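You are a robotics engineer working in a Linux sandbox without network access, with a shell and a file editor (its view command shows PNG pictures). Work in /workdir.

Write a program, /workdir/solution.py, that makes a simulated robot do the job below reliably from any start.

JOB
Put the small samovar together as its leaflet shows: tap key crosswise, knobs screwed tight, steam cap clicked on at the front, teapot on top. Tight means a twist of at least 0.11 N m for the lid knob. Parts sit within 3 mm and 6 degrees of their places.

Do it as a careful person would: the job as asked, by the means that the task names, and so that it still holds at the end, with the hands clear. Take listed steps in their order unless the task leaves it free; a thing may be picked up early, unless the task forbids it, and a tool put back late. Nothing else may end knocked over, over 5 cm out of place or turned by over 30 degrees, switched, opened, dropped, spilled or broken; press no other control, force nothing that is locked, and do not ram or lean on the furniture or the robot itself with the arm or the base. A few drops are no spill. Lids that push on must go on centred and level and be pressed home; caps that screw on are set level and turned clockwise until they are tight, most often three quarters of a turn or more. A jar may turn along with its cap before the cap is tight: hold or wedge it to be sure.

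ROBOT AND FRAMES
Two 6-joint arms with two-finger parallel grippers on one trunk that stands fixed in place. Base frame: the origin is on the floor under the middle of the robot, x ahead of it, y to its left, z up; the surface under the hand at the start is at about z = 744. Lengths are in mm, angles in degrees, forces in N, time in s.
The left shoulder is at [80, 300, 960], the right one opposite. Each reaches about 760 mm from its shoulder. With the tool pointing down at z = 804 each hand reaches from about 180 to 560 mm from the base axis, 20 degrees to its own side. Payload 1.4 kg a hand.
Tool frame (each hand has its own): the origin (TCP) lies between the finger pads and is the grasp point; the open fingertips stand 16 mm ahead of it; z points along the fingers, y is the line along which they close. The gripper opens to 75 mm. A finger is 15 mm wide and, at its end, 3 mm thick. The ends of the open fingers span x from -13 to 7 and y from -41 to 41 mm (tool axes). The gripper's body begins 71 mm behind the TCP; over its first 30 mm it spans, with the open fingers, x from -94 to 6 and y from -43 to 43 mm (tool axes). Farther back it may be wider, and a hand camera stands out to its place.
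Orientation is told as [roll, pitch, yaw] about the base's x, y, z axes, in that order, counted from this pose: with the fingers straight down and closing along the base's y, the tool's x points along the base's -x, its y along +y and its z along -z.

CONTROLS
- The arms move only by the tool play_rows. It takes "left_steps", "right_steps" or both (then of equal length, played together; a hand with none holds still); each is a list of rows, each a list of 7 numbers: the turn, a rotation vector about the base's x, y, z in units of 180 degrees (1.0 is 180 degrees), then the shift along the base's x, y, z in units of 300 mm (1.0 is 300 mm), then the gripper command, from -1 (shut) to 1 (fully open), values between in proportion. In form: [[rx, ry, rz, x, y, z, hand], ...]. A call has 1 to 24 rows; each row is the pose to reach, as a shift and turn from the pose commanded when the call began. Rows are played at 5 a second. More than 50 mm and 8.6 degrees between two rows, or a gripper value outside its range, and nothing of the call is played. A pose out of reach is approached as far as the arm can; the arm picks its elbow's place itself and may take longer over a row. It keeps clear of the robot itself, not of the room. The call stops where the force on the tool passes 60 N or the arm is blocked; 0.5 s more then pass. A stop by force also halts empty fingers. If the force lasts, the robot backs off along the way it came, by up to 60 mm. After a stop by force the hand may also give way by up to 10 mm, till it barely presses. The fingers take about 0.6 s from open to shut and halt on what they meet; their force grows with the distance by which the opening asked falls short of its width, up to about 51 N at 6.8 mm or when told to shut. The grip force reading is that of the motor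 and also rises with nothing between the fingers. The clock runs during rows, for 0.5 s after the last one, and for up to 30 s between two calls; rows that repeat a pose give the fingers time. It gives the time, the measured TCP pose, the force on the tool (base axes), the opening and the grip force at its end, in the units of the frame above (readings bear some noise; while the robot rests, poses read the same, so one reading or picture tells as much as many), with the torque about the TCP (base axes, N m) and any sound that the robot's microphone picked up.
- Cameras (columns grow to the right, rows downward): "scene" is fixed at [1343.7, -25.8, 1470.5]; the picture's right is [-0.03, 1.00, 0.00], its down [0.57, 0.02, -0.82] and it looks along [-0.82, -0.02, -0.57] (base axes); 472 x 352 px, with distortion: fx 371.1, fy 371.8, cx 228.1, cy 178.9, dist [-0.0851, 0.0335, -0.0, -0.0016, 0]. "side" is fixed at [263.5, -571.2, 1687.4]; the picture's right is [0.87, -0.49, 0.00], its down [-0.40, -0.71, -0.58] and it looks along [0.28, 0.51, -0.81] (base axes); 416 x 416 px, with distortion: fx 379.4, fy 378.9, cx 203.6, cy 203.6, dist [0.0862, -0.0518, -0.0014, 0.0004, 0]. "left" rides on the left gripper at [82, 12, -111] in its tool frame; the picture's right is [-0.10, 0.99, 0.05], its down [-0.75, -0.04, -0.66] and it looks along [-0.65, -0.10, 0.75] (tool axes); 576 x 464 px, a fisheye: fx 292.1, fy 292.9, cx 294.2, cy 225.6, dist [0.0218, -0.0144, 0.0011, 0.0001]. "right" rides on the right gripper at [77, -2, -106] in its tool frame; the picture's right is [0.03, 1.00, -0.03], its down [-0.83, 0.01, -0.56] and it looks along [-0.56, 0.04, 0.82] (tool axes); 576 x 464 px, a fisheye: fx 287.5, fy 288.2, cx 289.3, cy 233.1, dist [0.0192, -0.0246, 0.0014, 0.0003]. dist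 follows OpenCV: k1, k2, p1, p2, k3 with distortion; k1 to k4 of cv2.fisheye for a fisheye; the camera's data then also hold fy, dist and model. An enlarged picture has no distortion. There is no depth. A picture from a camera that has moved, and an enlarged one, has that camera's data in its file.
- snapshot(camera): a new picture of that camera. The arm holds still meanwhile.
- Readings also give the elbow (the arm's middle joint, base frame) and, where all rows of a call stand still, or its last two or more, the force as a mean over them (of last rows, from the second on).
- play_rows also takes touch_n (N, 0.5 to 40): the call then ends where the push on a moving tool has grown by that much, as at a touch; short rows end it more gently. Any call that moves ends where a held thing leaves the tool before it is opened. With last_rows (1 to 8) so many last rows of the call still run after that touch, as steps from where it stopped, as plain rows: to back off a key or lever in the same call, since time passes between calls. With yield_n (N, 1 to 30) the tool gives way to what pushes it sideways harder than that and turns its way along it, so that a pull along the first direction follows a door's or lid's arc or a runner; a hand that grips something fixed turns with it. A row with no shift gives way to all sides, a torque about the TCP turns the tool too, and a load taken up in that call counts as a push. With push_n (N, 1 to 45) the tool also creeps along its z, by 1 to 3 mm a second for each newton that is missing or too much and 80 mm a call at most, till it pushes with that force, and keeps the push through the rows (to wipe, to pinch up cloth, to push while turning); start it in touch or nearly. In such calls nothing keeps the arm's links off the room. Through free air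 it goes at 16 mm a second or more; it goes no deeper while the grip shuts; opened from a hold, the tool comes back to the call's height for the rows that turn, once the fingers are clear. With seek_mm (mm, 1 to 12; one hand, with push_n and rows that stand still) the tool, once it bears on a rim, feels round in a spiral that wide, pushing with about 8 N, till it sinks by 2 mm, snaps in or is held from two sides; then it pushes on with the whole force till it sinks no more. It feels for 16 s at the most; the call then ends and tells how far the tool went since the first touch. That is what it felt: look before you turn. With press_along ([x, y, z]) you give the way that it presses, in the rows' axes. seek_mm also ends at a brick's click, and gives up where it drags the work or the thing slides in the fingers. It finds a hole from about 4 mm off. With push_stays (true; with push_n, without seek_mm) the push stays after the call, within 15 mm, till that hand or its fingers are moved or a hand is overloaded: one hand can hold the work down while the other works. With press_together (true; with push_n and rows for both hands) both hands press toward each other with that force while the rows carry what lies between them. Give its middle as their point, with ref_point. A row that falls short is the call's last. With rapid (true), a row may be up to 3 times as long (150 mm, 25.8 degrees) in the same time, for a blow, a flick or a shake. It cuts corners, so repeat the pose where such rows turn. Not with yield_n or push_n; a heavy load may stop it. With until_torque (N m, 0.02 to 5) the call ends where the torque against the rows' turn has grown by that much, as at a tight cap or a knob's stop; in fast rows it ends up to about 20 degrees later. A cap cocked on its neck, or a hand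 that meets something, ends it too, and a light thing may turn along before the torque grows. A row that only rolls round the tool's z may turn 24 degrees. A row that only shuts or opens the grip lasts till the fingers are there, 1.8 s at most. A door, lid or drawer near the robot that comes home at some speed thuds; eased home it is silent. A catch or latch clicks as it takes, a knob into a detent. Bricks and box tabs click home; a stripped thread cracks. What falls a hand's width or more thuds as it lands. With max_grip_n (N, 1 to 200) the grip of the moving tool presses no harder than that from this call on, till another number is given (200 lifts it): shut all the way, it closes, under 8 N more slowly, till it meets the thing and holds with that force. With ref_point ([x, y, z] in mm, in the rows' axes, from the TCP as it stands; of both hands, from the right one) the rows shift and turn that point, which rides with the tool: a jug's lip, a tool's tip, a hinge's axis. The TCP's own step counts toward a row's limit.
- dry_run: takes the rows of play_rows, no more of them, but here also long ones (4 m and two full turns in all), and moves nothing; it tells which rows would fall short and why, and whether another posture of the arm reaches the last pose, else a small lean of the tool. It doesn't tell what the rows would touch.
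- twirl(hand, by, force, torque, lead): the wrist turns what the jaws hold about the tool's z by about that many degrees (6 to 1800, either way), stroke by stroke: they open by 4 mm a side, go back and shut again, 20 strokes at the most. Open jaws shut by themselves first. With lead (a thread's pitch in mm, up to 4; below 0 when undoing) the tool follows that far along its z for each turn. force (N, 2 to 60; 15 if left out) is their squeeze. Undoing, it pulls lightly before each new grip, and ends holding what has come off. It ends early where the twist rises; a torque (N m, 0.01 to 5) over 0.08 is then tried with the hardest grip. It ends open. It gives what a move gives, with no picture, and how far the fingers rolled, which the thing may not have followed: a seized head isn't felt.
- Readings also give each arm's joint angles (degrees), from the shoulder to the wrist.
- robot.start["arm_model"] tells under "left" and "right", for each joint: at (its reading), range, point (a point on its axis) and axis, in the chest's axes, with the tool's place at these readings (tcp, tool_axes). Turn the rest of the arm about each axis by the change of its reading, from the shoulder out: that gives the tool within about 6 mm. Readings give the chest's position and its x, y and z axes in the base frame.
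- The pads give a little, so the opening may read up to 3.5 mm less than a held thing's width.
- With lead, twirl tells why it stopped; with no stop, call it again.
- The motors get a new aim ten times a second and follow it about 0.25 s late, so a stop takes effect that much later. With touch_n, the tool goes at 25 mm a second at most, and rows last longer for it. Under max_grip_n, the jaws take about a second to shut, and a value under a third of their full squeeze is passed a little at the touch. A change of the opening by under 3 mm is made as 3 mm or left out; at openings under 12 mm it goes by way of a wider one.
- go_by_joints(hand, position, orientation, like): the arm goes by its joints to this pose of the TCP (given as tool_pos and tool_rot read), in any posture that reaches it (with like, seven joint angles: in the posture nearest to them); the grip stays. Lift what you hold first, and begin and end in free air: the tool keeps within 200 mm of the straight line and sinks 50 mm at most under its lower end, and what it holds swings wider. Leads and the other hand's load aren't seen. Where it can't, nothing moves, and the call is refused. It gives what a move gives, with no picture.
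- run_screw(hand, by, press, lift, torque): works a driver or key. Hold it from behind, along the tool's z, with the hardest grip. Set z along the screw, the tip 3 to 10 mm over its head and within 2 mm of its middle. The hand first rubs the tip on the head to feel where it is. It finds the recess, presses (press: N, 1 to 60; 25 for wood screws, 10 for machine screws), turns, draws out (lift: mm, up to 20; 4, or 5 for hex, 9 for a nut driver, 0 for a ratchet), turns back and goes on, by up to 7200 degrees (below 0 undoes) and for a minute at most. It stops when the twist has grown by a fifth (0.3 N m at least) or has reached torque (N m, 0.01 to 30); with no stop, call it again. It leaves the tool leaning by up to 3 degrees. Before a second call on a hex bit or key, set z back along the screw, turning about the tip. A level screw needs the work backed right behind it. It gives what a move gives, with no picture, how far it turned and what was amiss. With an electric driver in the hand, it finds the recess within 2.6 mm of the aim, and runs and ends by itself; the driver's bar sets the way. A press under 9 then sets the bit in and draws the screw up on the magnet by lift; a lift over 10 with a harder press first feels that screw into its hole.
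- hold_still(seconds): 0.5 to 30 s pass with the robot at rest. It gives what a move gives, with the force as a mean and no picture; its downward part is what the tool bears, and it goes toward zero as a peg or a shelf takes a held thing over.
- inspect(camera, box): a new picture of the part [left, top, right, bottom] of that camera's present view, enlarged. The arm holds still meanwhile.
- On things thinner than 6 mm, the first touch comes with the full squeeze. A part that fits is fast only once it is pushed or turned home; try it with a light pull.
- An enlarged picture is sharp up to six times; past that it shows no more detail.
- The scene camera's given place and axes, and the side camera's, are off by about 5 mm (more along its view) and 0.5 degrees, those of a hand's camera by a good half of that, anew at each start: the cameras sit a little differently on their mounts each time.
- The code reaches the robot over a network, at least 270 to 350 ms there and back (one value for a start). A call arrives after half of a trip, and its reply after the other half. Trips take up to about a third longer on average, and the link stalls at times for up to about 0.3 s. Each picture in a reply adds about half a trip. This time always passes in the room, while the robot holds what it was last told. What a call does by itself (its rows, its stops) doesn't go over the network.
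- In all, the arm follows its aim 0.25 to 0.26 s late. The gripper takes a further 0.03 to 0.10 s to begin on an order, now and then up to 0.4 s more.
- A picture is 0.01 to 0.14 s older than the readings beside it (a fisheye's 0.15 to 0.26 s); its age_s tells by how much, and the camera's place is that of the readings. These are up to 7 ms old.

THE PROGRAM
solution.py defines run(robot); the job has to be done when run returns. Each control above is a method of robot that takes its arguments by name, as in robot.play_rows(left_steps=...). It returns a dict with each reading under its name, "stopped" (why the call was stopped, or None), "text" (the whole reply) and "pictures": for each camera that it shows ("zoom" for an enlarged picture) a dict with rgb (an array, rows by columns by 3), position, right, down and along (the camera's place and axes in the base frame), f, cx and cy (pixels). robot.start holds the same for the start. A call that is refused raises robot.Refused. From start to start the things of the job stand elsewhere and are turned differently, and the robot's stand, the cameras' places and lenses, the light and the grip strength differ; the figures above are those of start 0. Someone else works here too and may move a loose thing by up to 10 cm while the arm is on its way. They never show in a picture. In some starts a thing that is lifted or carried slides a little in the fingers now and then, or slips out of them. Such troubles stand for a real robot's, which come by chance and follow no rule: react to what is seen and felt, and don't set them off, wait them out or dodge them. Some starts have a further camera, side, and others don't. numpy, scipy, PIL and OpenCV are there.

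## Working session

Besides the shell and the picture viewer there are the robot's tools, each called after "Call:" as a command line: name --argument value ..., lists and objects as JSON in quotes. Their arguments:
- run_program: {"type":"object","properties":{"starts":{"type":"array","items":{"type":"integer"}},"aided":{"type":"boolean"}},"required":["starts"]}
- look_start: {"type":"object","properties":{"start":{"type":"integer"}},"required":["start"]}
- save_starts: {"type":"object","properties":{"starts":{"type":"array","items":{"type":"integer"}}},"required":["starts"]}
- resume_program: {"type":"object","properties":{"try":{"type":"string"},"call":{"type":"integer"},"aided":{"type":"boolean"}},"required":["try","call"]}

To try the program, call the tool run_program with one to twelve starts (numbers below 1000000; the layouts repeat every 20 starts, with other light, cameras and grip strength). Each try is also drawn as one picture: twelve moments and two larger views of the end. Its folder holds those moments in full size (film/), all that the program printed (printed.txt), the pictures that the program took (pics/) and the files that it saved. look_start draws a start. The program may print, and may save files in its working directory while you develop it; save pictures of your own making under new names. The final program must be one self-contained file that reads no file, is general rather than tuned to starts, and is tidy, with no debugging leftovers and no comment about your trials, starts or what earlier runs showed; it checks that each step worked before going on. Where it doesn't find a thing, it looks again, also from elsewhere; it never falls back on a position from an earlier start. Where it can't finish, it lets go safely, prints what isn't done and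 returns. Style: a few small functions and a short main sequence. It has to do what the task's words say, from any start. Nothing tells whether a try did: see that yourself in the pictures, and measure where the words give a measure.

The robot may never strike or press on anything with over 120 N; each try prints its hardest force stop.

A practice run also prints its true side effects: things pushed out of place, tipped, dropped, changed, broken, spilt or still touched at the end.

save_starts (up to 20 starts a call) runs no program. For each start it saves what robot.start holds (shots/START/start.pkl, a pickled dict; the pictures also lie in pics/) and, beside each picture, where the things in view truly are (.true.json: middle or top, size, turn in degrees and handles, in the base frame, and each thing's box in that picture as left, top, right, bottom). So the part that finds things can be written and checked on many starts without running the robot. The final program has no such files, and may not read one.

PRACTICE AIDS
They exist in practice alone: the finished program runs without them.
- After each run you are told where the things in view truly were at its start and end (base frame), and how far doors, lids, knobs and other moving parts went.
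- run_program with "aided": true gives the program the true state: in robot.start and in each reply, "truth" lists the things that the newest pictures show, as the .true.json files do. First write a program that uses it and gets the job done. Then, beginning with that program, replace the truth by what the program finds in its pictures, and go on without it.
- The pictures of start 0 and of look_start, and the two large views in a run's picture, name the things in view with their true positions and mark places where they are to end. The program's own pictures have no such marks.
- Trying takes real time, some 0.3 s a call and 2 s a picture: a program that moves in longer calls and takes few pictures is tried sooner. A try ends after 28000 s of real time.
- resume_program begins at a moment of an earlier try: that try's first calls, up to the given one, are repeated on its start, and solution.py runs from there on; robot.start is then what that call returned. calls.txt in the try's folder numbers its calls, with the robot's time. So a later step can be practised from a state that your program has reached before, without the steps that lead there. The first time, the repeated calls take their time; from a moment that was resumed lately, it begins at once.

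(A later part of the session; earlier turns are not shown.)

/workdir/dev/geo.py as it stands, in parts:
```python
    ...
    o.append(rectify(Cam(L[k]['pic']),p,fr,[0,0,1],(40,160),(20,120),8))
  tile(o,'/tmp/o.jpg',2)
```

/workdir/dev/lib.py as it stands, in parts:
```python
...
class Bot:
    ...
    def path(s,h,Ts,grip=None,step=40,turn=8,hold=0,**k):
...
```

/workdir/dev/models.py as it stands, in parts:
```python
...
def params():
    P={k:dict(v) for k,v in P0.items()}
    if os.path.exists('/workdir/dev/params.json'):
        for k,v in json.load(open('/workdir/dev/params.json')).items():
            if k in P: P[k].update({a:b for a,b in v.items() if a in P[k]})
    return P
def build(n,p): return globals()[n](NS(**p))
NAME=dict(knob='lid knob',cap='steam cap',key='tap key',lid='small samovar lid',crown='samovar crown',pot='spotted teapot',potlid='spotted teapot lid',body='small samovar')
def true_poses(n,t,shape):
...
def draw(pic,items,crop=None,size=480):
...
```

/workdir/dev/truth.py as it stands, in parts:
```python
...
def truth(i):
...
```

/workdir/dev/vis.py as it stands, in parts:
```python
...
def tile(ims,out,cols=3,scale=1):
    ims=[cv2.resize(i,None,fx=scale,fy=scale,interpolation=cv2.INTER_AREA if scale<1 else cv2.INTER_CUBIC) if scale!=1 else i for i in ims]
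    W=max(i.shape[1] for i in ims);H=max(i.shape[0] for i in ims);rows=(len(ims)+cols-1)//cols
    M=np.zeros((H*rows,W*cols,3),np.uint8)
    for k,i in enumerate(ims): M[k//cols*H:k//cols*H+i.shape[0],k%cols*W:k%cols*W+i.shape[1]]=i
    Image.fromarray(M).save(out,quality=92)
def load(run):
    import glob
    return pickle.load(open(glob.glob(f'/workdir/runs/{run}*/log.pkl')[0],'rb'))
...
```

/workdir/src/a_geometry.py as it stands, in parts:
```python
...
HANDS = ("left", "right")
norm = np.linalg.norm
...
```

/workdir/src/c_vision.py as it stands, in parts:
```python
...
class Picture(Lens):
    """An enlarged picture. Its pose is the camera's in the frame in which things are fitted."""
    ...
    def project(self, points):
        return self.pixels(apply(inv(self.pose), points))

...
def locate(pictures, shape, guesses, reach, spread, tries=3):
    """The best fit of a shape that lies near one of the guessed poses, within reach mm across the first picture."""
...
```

```bash
cd /workdir; ls; ls dev src runs | head -80; cat src/a_geometry.py; cat src/c_vision.py
```

```text
dev
pics
runs
shots
solution.py
src
start0
tools
dev:
__pycache__
core.py
geo.py
lib.py
models.py
truth.py
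vis.py

runs:
002_start1
003_start5
004_start5
005_start0
006_start0
007_start1
007_start13
007_start7

src:
a_geometry.py
c_vision.py
"""Puts the small samovar together in the order of its leaflet.

Every part is a simple solid model. Its outline is fitted to enlarged pictures of the hands' cameras, which tells where
the part lies from the fingers, whatever the motors read. Lengths are in mm, angles in degrees, poses are 4 x 4 matrices.
"""
import itertools
from functools import cached_property

import cv2
import numpy as np
from scipy.spatial import ConvexHull
from scipy.spatial.transform import Rotation

UP = np.array([0.0, 0.0, 1.0])
HANDS = ("left", "right")
norm = np.linalg.norm


class Trouble(Exception):
    """A step has not worked."""


# ---------------------------------------------------------------- poses

def rot(vector):
    return Rotation.from_rotvec(np.radians(vector)).as_matrix()


def rotvec(R):
    return np.degrees(Rotation.from_matrix(R[:3, :3]).as_rotvec())


def pose(R=np.eye(3), at=(0, 0, 0)):
    T = np.eye(4)
    T[:3, :3], T[:3, 3] = R, at
    return T


def shift(x=0.0, y=0.0, z=0.0):
    return pose(at=(x, y, z))


def spin(angle):
    return pose(rot(angle * UP))


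def inv(T):
    return pose(T[:3, :3].T, -T[:3, :3].T @ T[:3, 3])


def apply(T, points):
    return np.asarray(points, float) @ T[:3, :3].T + T[:3, 3]


def unit(v):
    return v / (norm(v, axis=-1, keepdims=True) + 1e-12)


def wrap(angle, period=360):
    return (angle + period / 2) % period - period / 2


def heading(v):
    return np.degrees(np.arctan2(v[1], v[0]))


def angle_between(a, b):
    return np.degrees(np.arctan2(norm(np.cross(a, b)), np.dot(a, b)))


def swing(a, b):
    """The least rotation that takes direction a to direction b."""
    return rot(unit(np.cross(a, b)) * angle_between(a, b))


def moved(T, step):
    """T shifted by step[:3] and turned about its own origin by step[3:], both in the outer axes."""
    return pose(rot(step[3:]) @ T[:3, :3], T[:3, 3] + step[:3])


def gap(A, B):
    """The step that moves pose A to pose B."""
    return np.r_[B[:3, 3] - A[:3, 3], rotvec(B[:3, :3] @ A[:3, :3].T)]


# ---------------------------------------------------------------- solids
# A solid has a bounding ball, a signed distance and edges. An edge is a row of: its two ends, the normals of its two
# faces, whether it is convex and whether it is a crease.

class Lathe:
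    """A profile of (radius, height), running anticlockwise, turned about an axis.

    A third number in a corner says whether the corner shows as a line; without it, sharp corners do.
    """

    def __init__(self, profile, at=(0, 0, 0), axis=UP, sides=40):
        self.corners, self.sides = profile, sides
        self.profile = np.array([c[:2] for c in profile], float)
        self.frame = pose(swing(UP, unit(np.array(axis, float))), at)
        self.low, self.high = self.profile[:, 1].min(), self.profile[:, 1].max()
        self.centre = apply(self.frame, (self.low + self.high) / 2 * UP)
        self.radius = np.hypot(self.profile[:, 0].max(), (self.high - self.low) / 2)

    @cached_property
    def edges(self):
        def ring(radius, height, offset=0.0):
            a = (np.arange(self.sides) + offset) * 2 * np.pi / self.sides
            return np.c_[radius * np.cos(a), radius * np.sin(a), np.full(self.sides, height)]

        def add(a, b, n1, n2, convex, crease):
            R = self.frame[:3, :3]
            rows.append(np.c_[apply(self.frame, a), apply(self.frame, b), n1 @ R.T, n2 @ R.T,
                              np.tile([convex, crease], (self.sides, 1))])

        rows, ahead = [], np.roll(self.profile, -1, 0)
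        along = unit(ahead - self.profile)
        for i, corner in enumerate(self.corners):
            (r0, z0), (r1, z1) = along[i - 1], along[i]
            if corner[0] > 0:
                crease = corner[2] if len(corner) > 2 else r0 * r1 + z0 * z1 < 0.9
                add(ring(*corner[:2]), ring(*corner[:2], 1), ring(z0, -r0, 0.5), ring(z1, -r1, 0.5),
                    r0 * z1 - z0 * r1 > -1e-6, crease)
            if z1 > 0.05:
                add(ring(*corner[:2]), ring(*ahead[i]), ring(z1, -r1, -0.5), ring(z1, -r1, 0.5), True, False)
        return np.vstack(rows)

    @cached_property
    def field(self):
        size = np.ceil([4 * (self.high - self.low) + 240, 4 * self.profile[:, 0].max() + 120]).astype(int)
        mask = np.zeros(size, np.uint8)
        cv2.fillPoly(mask, [np.round(64 * (self.profile - [0, self.low - 30])).astype(np.int32)], 1, shift=4)
        return (cv2.distanceTransform(1 - mask, cv2.DIST_L2, 5) - np.maximum(
            cv2.distanceTransform(mask, cv2.DIST_L2, 5) - 1, 0)) / 4

    def distance(self, points):
        q = apply(inv(self.frame), points)
        row, column = 4 * (q[..., 2] - self.low + 30) + 0.5, 4 * np.hypot(q[..., 0], q[..., 1]) + 0.5
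        rows, columns = self.field.shape
        return self.field[np.clip(row, 0, rows - 1).astype(int), np.minimum(column, columns - 1).astype(int)]


class Hull:
    """The convex solid round some points."""

    def __init__(self, points):
        points = np.array(points, float)
        hull = ConvexHull(points)
        self.planes = np.unique(hull.equations.round(5), axis=0)
        self.centre = (points.min(0) + points.max(0)) / 2
        self.radius = norm(points - self.centre, axis=1).max()
        normal = hull.equations[:, :3]
        self.edges = np.array([
            np.r_[points[np.delete(hull.simplices[i], k)].ravel(), normal[i], normal[j], 1, normal[i] @ normal[j] < 0.9]
            for i, around in enumerate(hull.neighbors) for k, j in enumerate(around)
            if i < j and normal[i] @ normal[j] < 0.9999])

    def distance(self, points):
        return (points @ self.planes[:, :3].T + self.planes[:, 3]).max(-1)


def box(xs, ys, zs):
    return Hull(list(itertools.product(xs, ys, zs)))


def rod(a, b, radius, end_radius=None, ends=1):
    """A round bar from a to b; ends tells whether its ends show as lines."""
    length = norm(np.subtract(b, a))
    profile = [(0, 0), (radius, 0, ends), (end_radius or radius, length, ends), (0, length)]
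    return Lathe(profile, a, np.subtract(b, a), 24)


def tube(points):
    """A bent bar through points of (x, y, z, radius)."""
    return [rod(a[:3], b[:3], a[3], b[3], 0) for a, b in zip(points, points[1:])]


class Shape:
    """A thing made of solids. The solids in bulk only take up room: their edges aren't looked for."""

    def __init__(self, *solids, bulk=()):
        self.solids = [*solids, *bulk]
        self.edges = np.vstack([s.edges for s in solids or bulk])
        corners = np.vstack([self.edges[:, :3], self.edges[:, 3:6]])
        self.centre = (corners.min(0) + corners.max(0)) / 2
        self.radius = max(norm(s.centre - self.centre) + s.radius for s in self.solids)
        self.corners = corners[ConvexHull(corners).vertices]

    def distance(self, points, reach=30.0):
        """The distance of each point from the thing, up to reach."""
        result = np.full(len(points), reach)
        for solid in self.solids:
            near = norm(points - solid.centre, axis=1) < solid.radius + reach
            if near.any():
                result[near] = np.minimum(result[near], solid.distance(points[near]))
        return result

    def hides(self, points, eye):
        """Which of the points the thing hides from the eye."""
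        hidden = np.zeros(len(points), bool)
        way, length = unit(eye - points), norm(eye - points, axis=1)
        for solid in self.solids:
            middle = ((solid.centre - points) * way).sum(1)
            half = solid.radius ** 2 - ((solid.centre - points) ** 2).sum(1) + middle ** 2
            half = np.sqrt(np.maximum(half, 0))
            first, last = np.maximum(middle - half, 0), np.minimum(middle + half, length)
            test = np.flatnonzero((last > first) & ~hidden)
            if len(test):
                steps = np.linspace(0, 1, int(np.clip(solid.radius, 12, 48))) ** 1.4
                depth = first[test, None] + (last - first)[test, None] * steps
                hidden[test] = solid.distance(points[test, None] + depth[..., None] * way[test, None]).min(1) < -0.2
        return hidden


# ---------------------------------------------------------------- pictures

class Lens:
    """A camera's data: turns points in the camera's axes into pixels."""

    def __init__(self, data):
        u, _, v = np.linalg.svd(np.array([data["right"], data["down"], data["along"]], float).T)
        self.pose = pose(u @ v, data["position"])
        self.focal = np.array([data["f"], data.get("fy", data["f"])])
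        self.middle = np.array([data["cx"], data["cy"]])
        self.size = np.array(data["rgb"].shape[1::-1])
        self.model, self.dist = data.get("model"), data.get("dist")

    def pixels(self, points):
        if self.model == "fisheye":
            r = norm(points[..., :2], axis=-1, keepdims=True) + 1e-9
            angle = np.arctan2(r, points[..., 2:])
            flat = points[..., :2] / r * angle * np.polyval([*self.dist[3::-1], 1], np.minimum(angle, 1.5) ** 2)
        else:
            flat = points[..., :2] / np.maximum(points[..., 2:], 1e-3)
            if self.model == "radial":
                r2 = np.minimum((flat ** 2).sum(-1, keepdims=True), 1)
                flat = flat * (1 + self.dist[0] * r2 + self.dist[1] * r2 ** 2)
        return flat * self.focal + self.middle


class Picture(Lens):
    """An enlarged picture. Its pose is the camera's in the frame in which things are fitted."""

    def __init__(self, data):
        super().__init__(data)
        self.rgb = data["rgb"]
        self.blockers = []
        self._fields = {}

    def project(self, points):
        return self.pixels(apply(inv(self.pose), points))

    def rays(self, pixels):
        flat = (np.asarray(pixels, float) - self.middle) / self.focal
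        return unit(np.concatenate([flat, np.ones_like(flat[..., :1])], -1)) @ self.pose[:3, :3].T

    def scale(self, point):
        """Pixels to the millimetre at a point."""
        return self.focal[0] / max(apply(inv(self.pose), point)[2], 1)

    @cached_property
    def tones(self):
        return 20 * np.sqrt(self.rgb.astype(np.float32) + 12)

    @cached_property
    def smooth(self):
        return cv2.GaussianBlur(self.tones, (0, 0), 0.9)

    def field(self, step):
        """How clear an edge is at each pixel and which way it runs, as a doubled angle, in a picture step times smaller."""
        if step not in self._fields:
            small = cv2.GaussianBlur(self.tones, (0, 0), 0.5 + 0.6 * step)[::step, ::step]
            gx, gy = cv2.Sobel(small, -1, 1, 0) / 8, cv2.Sobel(small, -1, 0, 1) / 8
            xx, yy, xy = (cv2.GaussianBlur((a * b).sum(2), (0, 0), 0.6) for a, b in ((gx, gx), (gy, gy), (gx, gy)))
            around = cv2.dilate(xx + yy, np.ones((5, 5), np.uint8))
            self._fields[step] = np.dstack([xx - yy, 2 * xy]) / (0.6 * (xx + yy) + 0.4 * around + 12)[..., None]
        return self._fields[step]


def outline(picture, shape, T, count=300):
    """About count evenly spread points on the lines of a shape that show in a picture, and the lines' directions."""
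    eye = apply(inv(T), picture.pose[:3, 3])
    e = shape.edges
    view = eye - (e[:, :3] + e[:, 3:6]) / 2
    faces = ((e[:, 6:9] * view).sum(1) > 0).astype(int) + ((e[:, 9:12] * view).sum(1) > 0)
    rows = np.flatnonzero(np.where(faces == 2, e[:, 13], (faces == 1) * e[:, 12]))
    ends = picture.project(apply(T, e[rows, :6].reshape(-1, 2, 3)))
    length = norm(np.diff(np.clip(ends, -20, picture.size + 20), axis=1)[:, 0], axis=1)
    length *= ((ends.max(1) > 0) & (ends.min(1) < picture.size)).all(1)
    total = np.cumsum(length)
    if not len(total) or total[-1] < 10:
        return np.zeros((0, 3)), np.zeros((0, 3))
    marks = np.arange(0.5, total[-1], max(total[-1] / count / 1.5, 2.0))
    k = np.searchsorted(total, marks)
    a, b = e[rows[k], :3], e[rows[k], 3:6]
    points = b + (a - b) * ((total[k] - marks) / length[k])[:, None]
    pixels = picture.project(apply(T, points))
    keep = ((pixels > 3) & (pixels < picture.size - 4)).all(1)
    for other, place in [(shape, T), *picture.blockers]:
        if keep.any() and (other is not shape or place is T):
            keep[keep] = ~other.hides(apply(inv(place) @ T, points[keep]), apply(inv(place), picture.pose[:3, 3]))
    return points[keep], unit(b - a)[keep]


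def normals(picture, T, points, ways):
    """Where outline points lie in a picture, and the outline's normals there."""
    pixels = picture.project(apply(T, points))
    along = unit(picture.project(apply(T, points + 0.1 * ways)) - pixels)
    return pixels, along[:, ::-1] * [1, -1]


def edges_across(picture, pixels, across, reach):
    """The offsets along each normal, and at each offset how clear an edge peaks there and just where."""
    offsets = np.arange(-reach - 2, reach + 3)
    grid = (pixels[:, None] + offsets[:, None] * across[:, None]).astype(np.float32)
    along = (across[:, None, ::-1] * [1, -1]).astype(np.float32)
    strips = [cv2.remap(picture.smooth, grid + s * along, None, cv2.INTER_LINEAR, borderMode=cv2.BORDER_REPLICATE)
              for s in (-2, 0, 2)]
    strip = sum(strips) / 3
    slope = norm(strip[:, 2:] - strip[:, :-2], axis=2) / 2
    sideways = norm(strips[2] - strips[0], axis=2)[:, 2:-2] / 4
    before, peak, after = slope[:, :-2], slope[:, 1:-1], slope[:, 2:]
    clear = peak ** 2 / (peak ** 2 + 6 + 6 * sideways ** 2) * ((peak >= before) & (peak > after) & (peak > 1))
    return offsets[2:-2] + 0.5 * (after - before) / np.maximum(2 * peak - before - after, 1e-3) * (clear > 0), clear


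def pull(picture, T, points, ways, width):
    """For each outline point: how far off its likeliest edge lies, how far to trust that, and how a step would move it."""
    pixels, across = normals(picture, T, points, ways)
    offsets, clear = edges_across(picture, pixels, across, int(2.5 * width) + 1)
    likely = clear / (1 + (offsets / width) ** 2) ** 2
    best = np.arange(len(points)), likely.argmax(1)
    world = apply(T, points)
    slope = np.stack([((picture.project(world + 0.01 * e) - pixels) * across).sum(1) / 0.01 for e in np.eye(3)], 1)
    return offsets[best], likely[best], np.c_[slope, np.radians(np.cross(world - T[:3, 3], slope))]


class Fit:
    """A fitted pose, how well the outline matches (0 to 1), how many points it has and how closely they fix the pose."""

    def __init__(self, T, match=0.0, points=0, information=np.zeros((6, 6))):
        self.pose, self.match, self.points, self.information = T, match, points, information


def refine(pictures, shape, T, prior, spread, widths=(4, 2.5, 1.5, 1.0), count=300):
    """Moves a pose till the shape's outline lies on the pictures' edges; spread tells how far prior may be off."""
    stiffness = np.diag(1 / np.square(spread)) if np.ndim(spread) == 1 else np.linalg.inv(spread)
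    for width in widths:
        lines = [(p, *outline(p, shape, T, count)) for p in pictures]
        lines = [line for line in lines if len(line[1]) > 5]
        if not lines:
            return Fit(T)
        for _ in range(4):
            off, trust, slope = map(np.concatenate, zip(*(pull(p, T, points, ways, width) for p, points, ways in lines)))
            weighted = slope.T * trust / (2.5 * width) ** 2
            information = weighted @ slope
            T = moved(T, np.linalg.solve(information + stiffness, weighted @ off + stiffness @ gap(T, prior)))
    return Fit(T, trust.mean(), len(trust), information)


def slide(picture, shape, T, reach, grain):
    """Slides a shape's outline over a picture by up to reach mm, in steps of about grain mm.

    Gives the score of every shift, and a function that tells which pixel the shape's centre has after a shift.
    """
    centre = apply(T, shape.centre)
    step = int(np.clip(round(grain * picture.scale(centre)), 1, 8))
    r = int(np.clip(reach * picture.scale(centre), step, picture.size.max()) / step)
    points, ways = outline(picture, shape, T, 110)
    scores = np.zeros((2 * r + 1, 2 * r + 1), np.float32)
    if len(points) > 12:
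        pixels, across = normals(picture, T, points, ways)
        field = picture.field(step)
        first, second = (np.pad(field[..., k], r + 1) for k in (0, 1))
        for (u, v), (x, y) in zip(np.round(pixels / step).astype(int) + 1, across.astype(np.float32)):
            window = slice(v, v + 2 * r + 1), slice(u, u + 2 * r + 1)
            scores += first[window] * (x * x - y * y) + second[window] * (2 * x * y)
        scores /= len(points) + 8
    return scores, picture.project(centre) + step * (np.moveaxis(np.indices(scores.shape)[::-1], 0, -1) - r)


def peaks(scores, count):
    """The places of the highest local maxima."""
    rows, columns = np.nonzero((scores >= cv2.dilate(scores, np.ones((5, 5), np.uint8))) & (scores > 0))
    order = np.argsort(-scores[rows, columns])[:count]
    return list(zip(rows[order], columns[order]))


def locate(pictures, shape, guesses, reach, spread, tries=3):
    """The best fit of a shape that lies near one of the guessed poses, within reach mm across the first picture."""
    picture, starts = pictures[0], []
    eye = picture.pose[:3, 3]
    for T in guesses:
        scores, pixels = slide(picture, shape, T, reach, shape.radius / 45)
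        for place in peaks(scores, tries):
            turn = swing(apply(T, shape.centre) - eye, picture.rays(pixels[place]))
            starts.append((scores[place], pose(turn, eye - turn @ eye) @ T, T))
    starts = sorted(starts, key=lambda s: -s[0])[:tries]
    fits = [(refine([picture], shape, start, T, spread, (5, 3, 2), 160), T) for score, start, T in starts
            if score > 0.6 * starts[0][0]]
    if not fits:
        return Fit(guesses[0])
    best, prior = max(fits, key=lambda f: f[0].match)
    return refine(pictures, shape, best.pose, prior, spread, (2.5, 1.5, 1.0), 400)
```

```bash
cd /workdir; cat dev/lib.py dev/core.py dev/models.py dev/vis.py dev/truth.py; cat solution.py
```

```text
import numpy as np, cv2, pickle, time
from scipy.spatial.transform import Rotation as Ro
R0=np.diag([-1.,1,-1])
def rot(v): return Ro.from_rotvec(np.radians(v)).as_matrix()
def rvec(R): return np.degrees(Ro.from_matrix(R).as_rotvec())
def tool_R(rpy): return Ro.from_euler('xyz',rpy,degrees=True).as_matrix()@R0
def orient(az,tilt): return rot([0,0,az])@rot([0,-tilt,0])@R0
def pose(R,p):
    T=np.eye(4);T[:3,:3]=R;T[:3,3]=p;return T
def inv(T): return pose(T[:3,:3].T,-T[:3,:3].T@T[:3,3])
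def app(T,P): return np.asarray(P,float)@T[:3,:3].T+T[:3,3]
class Cam:
    def __init__(s,d):
        s.d=d; s.rgb=d.get('rgb')
        R=np.array([d['right'],d['down'],d['along']],float).T
        u,_,v=np.linalg.svd(R); s.T=pose(u@v,d['position'])
        s.f=np.array([d['f'],d.get('fy',d['f'])]); s.c=np.array([d['cx'],d['cy']])
        s.model=d.get('model'); s.k=np.array(d.get('dist',[0]*5),float)
    def pix(s,Q):
        Q=np.asarray(Q,float)
        x,y,z=Q[...,0],Q[...,1],Q[...,2]
        if s.model=='fisheye':
            r=np.hypot(x,y)+1e-9; t=np.arctan2(r,z); t2=t*t; k=s.k
            g=t*(1+t2*(k[0]+t2*(k[1]+t2*(k[2]+t2*k[3]))))/r
            u,v=x*g,y*g
        else:
            z=np.maximum(z,1e-3);u,v=x/z,y/z
            if s.model=='radial':
                k=s.k; r2=u*u+v*v; g=1+r2*(k[0]+r2*(k[1]+r2*k[4]))
                u,v=u*g+2*k[2]*u*v+k[3]*(r2+2*u*u),v*g+k[2]*(r2+2*v*v)+2*k[3]*u*v
        return np.stack([u,v],-1)*s.f+s.c
    def project(s,P,T=None): return s.pix(app(inv(s.T if T is None else T),P))
    def rays(s,uv):
        q=((np.asarray(uv,float)-s.c)/s.f).reshape(-1,2)
        if s.model=='fisheye':
            r=np.hypot(*q.T)+1e-9;t=r.copy();k=s.k
            for _ in range(10): t2=t*t; t=r/(1+t2*(k[0]+t2*(k[1]+t2*(k[2]+t2*k[3]))))
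            d=np.c_[q*(np.sin(t)/r)[:,None],np.cos(t)]
        else:
            if s.model=='radial': q=cv2.undistortPoints(q[:,None],np.eye(3),s.k)[:,0]
            d=np.c_[q,np.ones(len(q))]; d/=np.linalg.norm(d,axis=1)[:,None]
        return d
    def on_plane(s,uv,z):
        d=s.rays(uv)@s.T[:3,:3].T; return s.T[:3,3]+d*((z-s.T[2,3])/d[:,2])[:,None]
def ik(hand,T):
    sg=1 if hand=='left' else -1
    x,z,p=T[:3,0],T[:3,2],T[:3,3]
    w=p-44*x-166.3*z-[60,300*sg,960]
    a=np.arctan2(w[1],w[0]); e=np.array([np.cos(a),np.sin(a),0]); n=np.array([-e[1],e[0],0])
    side=np.arcsin(np.clip(z@n,-1,1)); pit=np.arctan2(-z[2],z@e)
    u=e*np.cos(pit)-np.array([0,0,np.sin(pit)])
    w5=w-74*u; r,h=w5@e-20,w5[2]; D=np.hypot(r,h)
    c=(D*D-264**2-252.2**2)/(2*264*252.2)
    if abs(c)>1: return None
    el=np.arccos(c); up=np.arctan2(h,r)+np.arctan2(252.2*np.sin(el),264+252.2*np.cos(el))
    a6=np.cross(u,n)*-1
    roll=np.arctan2(np.cross(a6,x)@z,a6@x)
    q2=90-np.degrees(up); q4=np.degrees(el)+13.76; q5=np.degrees(pit)+90-q2-q4
    return np.array([-sg*np.degrees(a),q2,q4,q5,90+sg*np.degrees(side),-sg*np.degrees(roll)])
def margin(hand,T):
    q=ik(hand,T)
    if q is None: return -99
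    lo=np.array([-148,-88,20,-88,2,-118]);hi=np.array([173,118,175,88,178,118])
    return min((q-lo).min(),(hi-q).min())
class Bot:
    def __init__(s,robot):
        s.r=robot; s.st=robot.start; s.grip={'left':1.,'right':1.}; s.log=[]
        s.truth=robot.start.get('truth')
        s.mount={}
        for h in ('left','right'):
            if h in robot.start.get('pictures',{}):
                s.mount[h]=inv(s.T(h))@Cam(robot.start['pictures'][h]).T
        s.full={k:Cam(v) for k,v in robot.start.get('pictures',{}).items()}
    def T(s,h): return pose(tool_R(s.st[h+'_tool_rot']),s.st[h+'_tool_pos'])
    def path(s,h,Ts,grip=None,step=40,turn=8,hold=0,**k):
        if grip is not None: s.grip[h]=grip
        A=s.T(h); seq=[]
        for B in Ts:
            rv=rvec(B[:3,:3]@A[:3,:3].T); d=B[:3,3]-A[:3,3]
            n=int(max(1,np.ceil(np.linalg.norm(d)/step),np.ceil(np.linalg.norm(rv)/turn)))
            seq+=[pose(rot(rv*i/n)@A[:3,:3],A[:3,3]+d*i/n) for i in range(1,n+1)]; A=B
        seq+=[seq[-1]]*hold
        A=s.T(h)
        for i in range(0,len(seq),20):
            rows=[[*map(float,rvec(B[:3,:3]@A[:3,:3].T)/180),*map(float,(B[:3,3]-A[:3,3])/300),float(s.grip[h])] for B in seq[i:i+20]]
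            s.st=s.r.play_rows(**{h+'_steps':rows},**k); A=seq[i:i+20][-1]
            if s.st['stopped']: print('stopped',s.st['stopped']); break
        return s.st
    def go(s,h,T,fine=0,**k):
        s.path(h,[T],**k)
        for _ in range(fine):
            if np.linalg.norm(s.T(h)[:3,3]-T[:3,3])>.7: s.path(h,[T])
        return s.st
    def cam(s,c):
        C=Cam(s.full[c].d)
        if c in s.mount: C.T=s.T(c)@s.mount[c]
        return C
    def keep(s,name,r,key,cam):
        d=r['pictures'][key]
        if 'truth' in r: s.truth=r['truth']
        s.log.append(dict(name=name,cam=cam,pic=d,st={k:v for k,v in s.st.items() if k not in('pictures','arm_model')},truth=r.get('truth')))
        return Cam(d)
    def snap(s,c,name=''): return s.keep(name,s.r.snapshot(camera=c),c,c)
    def zoom(s,c,p,rad,name=''):
        C=s.cam(c); p=np.array(p,float)
        P=p+rad*np.r_[C.T[:3,:2].T,-C.T[:3,:2].T]; uv=C.project(P)
        H,W=C.rgb.shape[:2]
        box=[int(max(0,uv[:,0].min())),int(max(0,uv[:,1].min())),int(min(W,uv[:,0].max()+1)),int(min(H,uv[:,1].max()+1))]
        try: r=s.r.inspect(camera=c,box=box)
        except s.r.Refused as e: print('refused',name,box,e); return None
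        Z=s.keep(name,r,'zoom',c); s.log[-1]['box']=box; return Z
    def save(s): pickle.dump(s.log,open('log.pkl','wb'))
import os
os.environ['OPENBLAS_NUM_THREADS']='1'
for f in ('a_geometry','c_vision'): exec(compile(open(f'/workdir/src/{f}.py').read(),f'/workdir/src/{f}.py','exec'))
cv2.setNumThreads(1)
import sys; sys.path.insert(0,'/workdir/dev')
from core import *
import json
P0=dict(
 knob=dict(r0=8.5,z1=12,r1=11.72,z2=16.5,z3=30.5,r2=7.2,z4=34.2,rb=4,z5=34.8,rh=3.1,rc=4.1),
 cap=dict(r=9.37,z1=14,r2=2,z2=18.75),
 key=dict(r0=3.8,z0=3.5,r1=5.7,z1=20,rc=9.3,z2=23.5,rn=4,t=3.1,zb=25.5,xa=14,za=37,xb=16.2,zc=42,xc=13.3,zd=52.5,ze=57.8,hx=7.3,hz=42.3,hz2=50,hr=3),
 lid=dict(R=70.3,z1=6,z2=8.5,zm=12.5,rg=33,zg=14.5,rc=23.5,zc=14.6,zt=32,ri=21.3,rb=19.9,sx=51.5,sr=2.9,sz=23.5,vy=48,vr=5.5,vz=21,vh=3),
 crown=dict(r0=26,z1=17,R=36,z2=28,zt=38,ra=32.5,rb=30.5,zb=36,zl=31.5,rl=27,rm=21.5,zm=17,ri=20,zi=15.5),
 pot=dict(r0=28,z0=7,ra=26,rb=34.5,rc=38.3,rd=37.5,re=32.5,zn=50,rn=23.4,zt=60,rr=21.2,ri=19,rs=38.3,zs=27,ss=6.3,
          hx1=28,hz1=48,hx2=45,hz2=51,hx3=56,hz3=44,hx4=57,hz4=28,hx5=49,hz5=19,hx6=34,hz6=18,hr=4,sx1=35,sz1=22,sx2=51,sz2=28,sx3=57,sz3=42,sx4=61,sz4=55,sr1=7.5,sr2=5.5,sr3=4.2,sr4=3),
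 potlid=dict(r0=18.3,z1=7,R=23.4,z2=9.3,zm=13.5,rk0=5,zk0=16,rk=7.5,zk1=23,zk2=26.5,rk3=4,zt=30),
 body=dict(zt=150,R=72.5,Ri=66,zr=143,Rw=71.5,rb3=70,rb2=63,rb1=47,zn1=43,rn=27,zn0=30,rf=46,zp=17,rc=19,zc=199,rct=17.5,rcd=16,hw=54,zp0=12,
           ty=100,tr=11.5,tz=85,tz1=57,tr1=9,tz0=52,thc=7,th=6,pz=71,pr=6.5,sy=127,sr=4.5,sz=48,hx=97.5,hz=138,hr=8,hl=28,zb1=135,zb2=103),
)
def knob(p): return Shape(Lathe([(0,11),(p.rh,11,0),(p.rh,1),(p.rc,0),(p.r0,0),(p.r0,p.z1,1),(p.r1,p.z2,0),(p.r1,p.z3),(p.r2,p.z4),(p.rb,p.z4,0),(p.rb,p.z5),(0,p.z5)]))
def cap(p): return Shape(Lathe([(0,0),(p.r,0),(p.r,p.z1),(p.r2,p.z2,0),(0,p.z2)]))
def key(p):
    side=[(p.xa,p.za),(p.xb,p.zc),(p.xc,p.zd)]
    poly=[(0,p.zb),(0,p.ze)]+side+[(-x,z) for x,z in side]
    return Shape(Lathe([(0,0),(p.r0,0),(p.r1,p.z0,0),(p.r1,p.z1),(p.rc,p.z1),(p.rc,p.z2),(p.rn,p.z2),(p.rn,p.zb+4,0),(0,p.zb+4)]),
                 Hull([(x,y,z) for x,z in poly for y in (-p.t,p.t)]))
def lid(p):
    return Shape(Lathe([(p.rb,p.zc-3,0),(62,5,0),(62,0,0),(65,0),(65,p.z1,0),(p.R,p.z1),(p.R,p.z2),(52,p.zm,0),(p.rg,p.zg,1),(p.rc,p.zc),(p.rc,p.zt),(p.ri,p.zt),(p.rb,p.zt-1.4)],sides=64),
      *[Lathe([(0,11),(p.sr,11,0),(p.sr,p.sz-1,0),(p.sr-1,p.sz),(0,p.sz)],(s*p.sx,0,0),sides=20) for s in(-1,1)],
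      Lathe([(0,12),(p.vr,12,0),(p.vr,p.vz-1.2),(p.vr-1.2,p.vz,0),(p.vh,p.vz,1),(0,p.vz)],(0,-p.vy,0),sides=24))
def crown(p): return Shape(Lathe([(p.ri,0),(p.r0,0),(p.r0,p.z1),(p.R,p.z2),(p.R,p.zt),(p.ra,p.zt),(p.rb,p.zb),(p.rb,p.zl,0),(p.rl,p.zl),(p.rm,p.zm),(p.ri,p.zi,1)],sides=48))
def pot(p):
    spots=[]
    for k in range(8):
        a=np.radians(22.5+45*k); d=np.array([np.cos(a),np.sin(a),0]); spots.append(Lathe([(0,-1),(p.ss,-1,0),(p.ss,0),(0,0)],d*p.rs+p.zs*UP,d,16))
    return Shape(Lathe([(0,0),(p.r0,0),(p.r0,p.z0),(p.ra,p.z0+.3,0),(p.rb,15,0),(p.rc,25,0),(p.rd,35,0),(p.re,44,0),(p.rn,p.zn,1),(p.rn,p.zt),(p.rr,p.zt,1),(p.ri,p.zt-1,1),(p.ri,48,0),(0,48)],sides=48),*spots,
      *tube([(getattr(p,f'hx{i}'),0,getattr(p,f'hz{i}'),p.hr) for i in range(1,7)]),*tube([(-getattr(p,f'sx{i}'),0,getattr(p,f'sz{i}'),getattr(p,f'sr{i}')) for i in range(1,5)]))
def potlid(p): return Shape(Lathe([(0,0),(p.r0,0),(p.r0,p.z1),(p.R,p.z1),(p.R,p.z2),(14,p.zm,0),(p.rk0,p.zk0,1),(p.rk,p.zk1,1),(p.rk,p.zk2),(p.rk3,p.zt),(0,p.zt)]))
def body(p):
    return Shape(Lathe([(0,p.zp-1),(p.rf,p.zp-1,0),(p.rf,p.zp+.5),(p.rn,p.zn0,1),(p.rn,p.zn1,1),(p.rb1,50,0),(p.rb2,65,0),(p.rb3,85,0),(p.Rw,105,0),(p.Rw,p.zr-1,0),(p.R,p.zr,0),(p.R,p.zt),(p.Ri,p.zt),(p.Ri,80,0),(0,80)],sides=64),
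      Lathe([(0,79),(p.rc,79,0),(p.rc,p.zc-2,0),(p.rct,p.zc),(p.rcd,p.zc,1),(0,p.zc)]),
      box((-p.hw,p.hw),(-p.hw,p.hw),(p.zp0,p.zp)),
      Lathe([(0,p.tz0),(p.tr1,p.tz0),(p.tr1,p.tz1,0),(p.tr,p.tz1),(p.tr,p.tz),(p.thc,p.tz),(p.th,p.tz-1),(p.th,60,0),(0,60)],(0,-p.ty,0)),
      rod((0,-60,p.pz),(0,-p.ty+10,p.pz),p.pr,ends=0),
      *tube([(0,-p.ty-10,p.pz,5),(0,-p.sy+7,p.pz-1,5),(0,-p.sy+1,p.pz-7,p.sr+.2),(0,-p.sy,p.sz,p.sr)]),
      *[rod((s*p.hx,-p.hl,p.hz),(s*p.hx,p.hl,p.hz),p.hr) for s in(-1,1)])
from types import SimpleNamespace as NS
def params():
    P={k:dict(v) for k,v in P0.items()}
    if os.path.exists('/workdir/dev/params.json'):
        for k,v in json.load(open('/workdir/dev/params.json')).items():
            if k in P: P[k].update({a:b for a,b in v.items() if a in P[k]})
    return P
def build(n,p): return globals()[n](NS(**p))
NAME=dict(knob='lid knob',cap='steam cap',key='tap key',lid='small samovar lid',crown='samovar crown',pot='spotted teapot',potlid='spotted teapot lid',body='small samovar')
def true_poses(n,t,shape):
    c=np.array(t['centre'],float)
    if t['tilt']<3:
        R=rot(t['yaw']*UP); off={'body':[0,-29.5,0],'pot':[-1.5,0,0]}.get(n,[0,0,0]); p=c-R@off; p[2]=t['foot_top_z'][0]
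        return [pose(R,p)]
    o=[]
    for a in range(0,360,15):
        for r in ([0] if n!='key' else [0,90]):
            R=rot(a*UP)@rot([0,t['tilt'],0])@rot(r*UP); o.append(pose(R,c-R@shape.centre))
    return o
def draw(pic,items,crop=None,size=480):
    k=size/max(pic.rgb.shape[:2]); im=cv2.resize(pic.rgb,None,fx=k,fy=k,interpolation=cv2.INTER_AREA if k<1 else cv2.INTER_CUBIC)
    for shape,T in items:
        P,W=outline(pic,shape,T,350)
        if not len(P): continue
        off,tr,_=pull(pic,T,P,W,1.0)
        for q,t in zip(pic.project(apply(T,P)),tr):
            cv2.circle(im,tuple(int(x) for x in np.round(((q+.5)*k-.5)*16)),14,(0,255,0) if t>.3 else (255,0,255),-1,cv2.LINE_AA,4)
    return im
import sys; sys.path.insert(0,'/workdir/dev')
from lib import *
from PIL import Image
def rectify(C,O,ex,ey,xr,yr,sc,grid=10,T=None):
    xs=np.arange(xr[0],xr[1],1/sc); ys=np.arange(yr[1],yr[0],-1/sc)
    X,Y=np.meshgrid(xs,ys); P=np.array(O)+X[...,None]*np.array(ex)+Y[...,None]*np.array(ey)
    uv=C.project(P,T).astype(np.float32)
    im=cv2.remap(C.rgb,uv[...,0],uv[...,1],cv2.INTER_CUBIC).copy()
    if grid:
        ov=im.copy()
        for x in range(int(np.ceil(xr[0]/grid))*grid,int(xr[1]),grid):
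            u=int(round((x-xr[0])*sc)); cv2.line(ov,(u,0),(u,im.shape[0]),(0,255,255),1); cv2.putText(im,str(x),(u+1,10),0,.35,(255,0,0));cv2.putText(ov,str(x),(u+1,10),0,.35,(255,0,0))
        for y in range(int(np.ceil(yr[0]/grid))*grid,int(yr[1]),grid):
            v=int(round((yr[1]-y)*sc)); cv2.line(ov,(0,v),(im.shape[1],v),(0,255,255),1); cv2.putText(im,str(y),(0,v-1),0,.35,(255,0,0));cv2.putText(ov,str(y),(0,v-1),0,.35,(255,0,0))
        im=cv2.addWeighted(im,.65,ov,.35,0)
    return im
def tile(ims,out,cols=3,scale=1):
    ims=[cv2.resize(i,None,fx=scale,fy=scale,interpolation=cv2.INTER_AREA if scale<1 else cv2.INTER_CUBIC) if scale!=1 else i for i in ims]
    W=max(i.shape[1] for i in ims);H=max(i.shape[0] for i in ims);rows=(len(ims)+cols-1)//cols
    M=np.zeros((H*rows,W*cols,3),np.uint8)
    for k,i in enumerate(ims): M[k//cols*H:k//cols*H+i.shape[0],k%cols*W:k%cols*W+i.shape[1]]=i
    Image.fromarray(M).save(out,quality=92)
def load(run):
    import glob
    return pickle.load(open(glob.glob(f'/workdir/runs/{run}*/log.pkl')[0],'rb'))
def toolT(e,h): return pose(tool_R(e['st'][h+'_tool_rot']),e['st'][h+'_tool_pos'])
import json,os
def truth(i):
    T={}
    for c in ['scene','side','left','right']:
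        try: t=json.load(open(f'/workdir/shots/{i}/pics/000_{c}.true.json'))['things']
        except: continue
        for x in t: T[(x['name'],tuple(x['centre']))]=x
    o={}
    for x in T.values(): o.setdefault(x['name'],[]).append(x)
    return o
if __name__=='__main__':
  ids=sorted((int(x) for x in os.listdir('/workdir/shots')),key=lambda i:(i%20,i))
  for i in ids:
    T=truth(i)
    def f(n): return ' '.join('(%d,%d %d%s)'%(*x['centre'][:2],x['yaw'],' T%d'%x['tilt'] if x['tilt'] else '') for x in T.get(n,[]))
    print(i,'S'+f('small samovar'),'key'+f('tap key'),'lid'+f('small samovar lid'),'kn'+f('lid knob'),'cap'+f('steam cap'),'cr'+f('samovar crown'),'pot'+f('spotted teapot'),'pl'+f('spotted teapot lid'), '' if os.path.exists(f'/workdir/shots/{i}/pics/000_side.png') else 'NOSIDE')
import sys; sys.path.insert(0,'/workdir/dev')
from lib import *
PTS=np.array([[x,y,z] for x,y,z in [(7,-41,16),(7,41,16),(-13,-41,16),(-13,41,16),(-94,-55,-60),(-94,55,-60),(6,-55,-60),(6,55,-60),(-45,-50,-30),(-45,50,-30),(100,0,-110),(85,0,-95),(85,15,-110),(85,-15,-110),(40,0,-110),(-44,0,-160),(-80,0,-160),(-10,0,-160)]],float)
def run(robot):
    b=Bot(robot); tr={}
    for t in b.truth: tr.setdefault(t['name'],[]).append(t)
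    S=tr['small samovar'][0]; z0=S['foot_top_z'][0]; a=np.radians(S['yaw']-90); fr=np.array([np.cos(a),np.sin(a),0])
    ax=np.array(S['centre'])-32*fr
    def clear(T):
        P=app(T,PTS)
        return (P[:,2]>z0+75).all() and not((np.hypot(*(P[:,:2]-ax[:2]).T)<150)&(P[:,2]<z0+235)).any() and (P[:,0]<640).all()
    def view(h,p,rad,name,az,tilt,dist):
        R=orient(az,tilt); m=b.mount[h][:3,3]; d=np.array([12,0,0])-m; d/=np.linalg.norm(d)
        for D in (dist,dist+30,dist+60,dist+100):
            T=pose(R,np.array(p)-R@(m+d*D))
            if margin(h,T)>3 and clear(T): break
        else: print('skip',name,az,tilt); return
        A=b.T(h); up=max(A[2,3],T[2,3])
        mid=pose(A[:3,:3]@rot(rvec(A[:3,:3].T@R)/2),(A[:3,3]+T[:3,3])/2)
        if not clear(mid): mid[2,3]=z0+270
        b.path(h,[mid,T]); b.zoom(h,p,rad,name)
    for h,names in (('left',['lid knob','tap key','small samovar lid']),('right',['steam cap','spotted teapot','spotted teapot lid','samovar crown'])):
        for n in names:
            for t in tr[n]:
                rad=max(t['size'])*.62+3
                for az,tilt in ((-50,25),(0,42),(50,25),(0,-15)):
                    view(h,t['centre'],rad,n,az,tilt,220)
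        sg=1 if h=='left' else -1
        b.path(h,[pose(orient(0,20),[320,250*sg,1030])])
        for az,tilt,D in ((-70*sg,35,330),(-30*sg,40,330),(-40*sg,0,330)):
            view(h,[*ax[:2],z0+100],135,'samovar',az,tilt,D)
            b.zoom(h,[*(ax+100*fr)[:2],z0+70],50,'tap'); b.snap(h,'full')
        b.path(h,[pose(orient(0,0),[250,420*sg,1020])])
    for c in ('scene','side'):
        b.zoom(c,[*ax[:2],z0+100],135,'samovar')
    b.save()
```

```bash
cd /workdir; sed -i 's/\.min(1) < -0.2$/.min(1) < -0.4/' src/a_geometry.py; grep -n "< -0.4" src/a_geometry.py
cat > /tmp/sz.py <<'E'
import sys; sys.path.insert(0,'/workdir/dev')
from truth import truth
import collections
S=collections.defaultdict(collections.Counter)
for i in range(60):
    for n,l in truth(i).items():
        for t in l:
            if t['tilt']<2: S[n][tuple(t['size'])]+=1
for n,c in S.items(): print(n,c.most_common(4))
print(truth(0)['small samovar'], truth(0)['lid knob'])
E
python /tmp/sz.py
cat > dev/calib.py <<'E'
import sys; sys.path.insert(0,'/workdir/dev')
from models import *
from vis import tile, load, toolT
import pickle, glob
def views(runs):
    out=[]
    for f in sorted(sum((glob.glob(f'/workdir/runs/{r}*/log.pkl') for r in runs),[])):
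        for i,e in enumerate(pickle.load(open(f,'rb'))):
            e['id']=f.split('/')[3]+':%d'%i; out.append(e)
    return out
KEY={v:k for k,v in NAME.items()}; KEY.update(samovar='body',tap='body')
def first_fit(e,n,shape):
    pic=Picture(e['pic']); c=[t for t in e['truth'] if t['name']==NAME[n]]
    if not c: return None
    t=min(c,key=lambda t:norm(pic.project(np.array(t['centre'],float))-pic.size/2))
    hand=e['cam'] in HANDS
    return pic,locate([pic],shape,true_poses(n,t,shape),30 if hand else 15,[20,20,20,5,5,5] if hand else [10,10,10,1,1,1],4),t
if __name__=='__main__':
    P=params(); n=sys.argv[1]; shape=build(n,P[n]); ims=[]
    V=[e for e in views(sys.argv[2].split(',')) if KEY.get(e['name'])==n]
    sel=eval(sys.argv[3]) if len(sys.argv)>3 else range(len(V))
    for k in sel:
        e=V[k]; r=first_fit(e,n,shape)
        if r is None: continue
        pic,f,t=r; im=draw(pic,[(shape,f.pose)],size=int(sys.argv[4]) if len(sys.argv)>4 else 300); cv2.putText(im,f'{k} {f.match:.2f}',(4,14),0,.5,(255,255,0),1); ims.append(im)
    tile(ims,'/tmp/o.jpg',int(sys.argv[5]) if len(sys.argv)>5 else 6); print(len(V))
E
python dev/calib.py body 007
```

```text
210:                hidden[test] = solid.distance(points[test, None] + depth[..., None] * way[test, None]).min(1) < -0.4
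36Traceback (most recent call last):
  File "/tmp/sz.py", line 8, in <module>
    if t['tilt']<2: S[n][tuple(t['size'])]+=1
       ~^^^^^^^^
KeyError: 'tilt'
```

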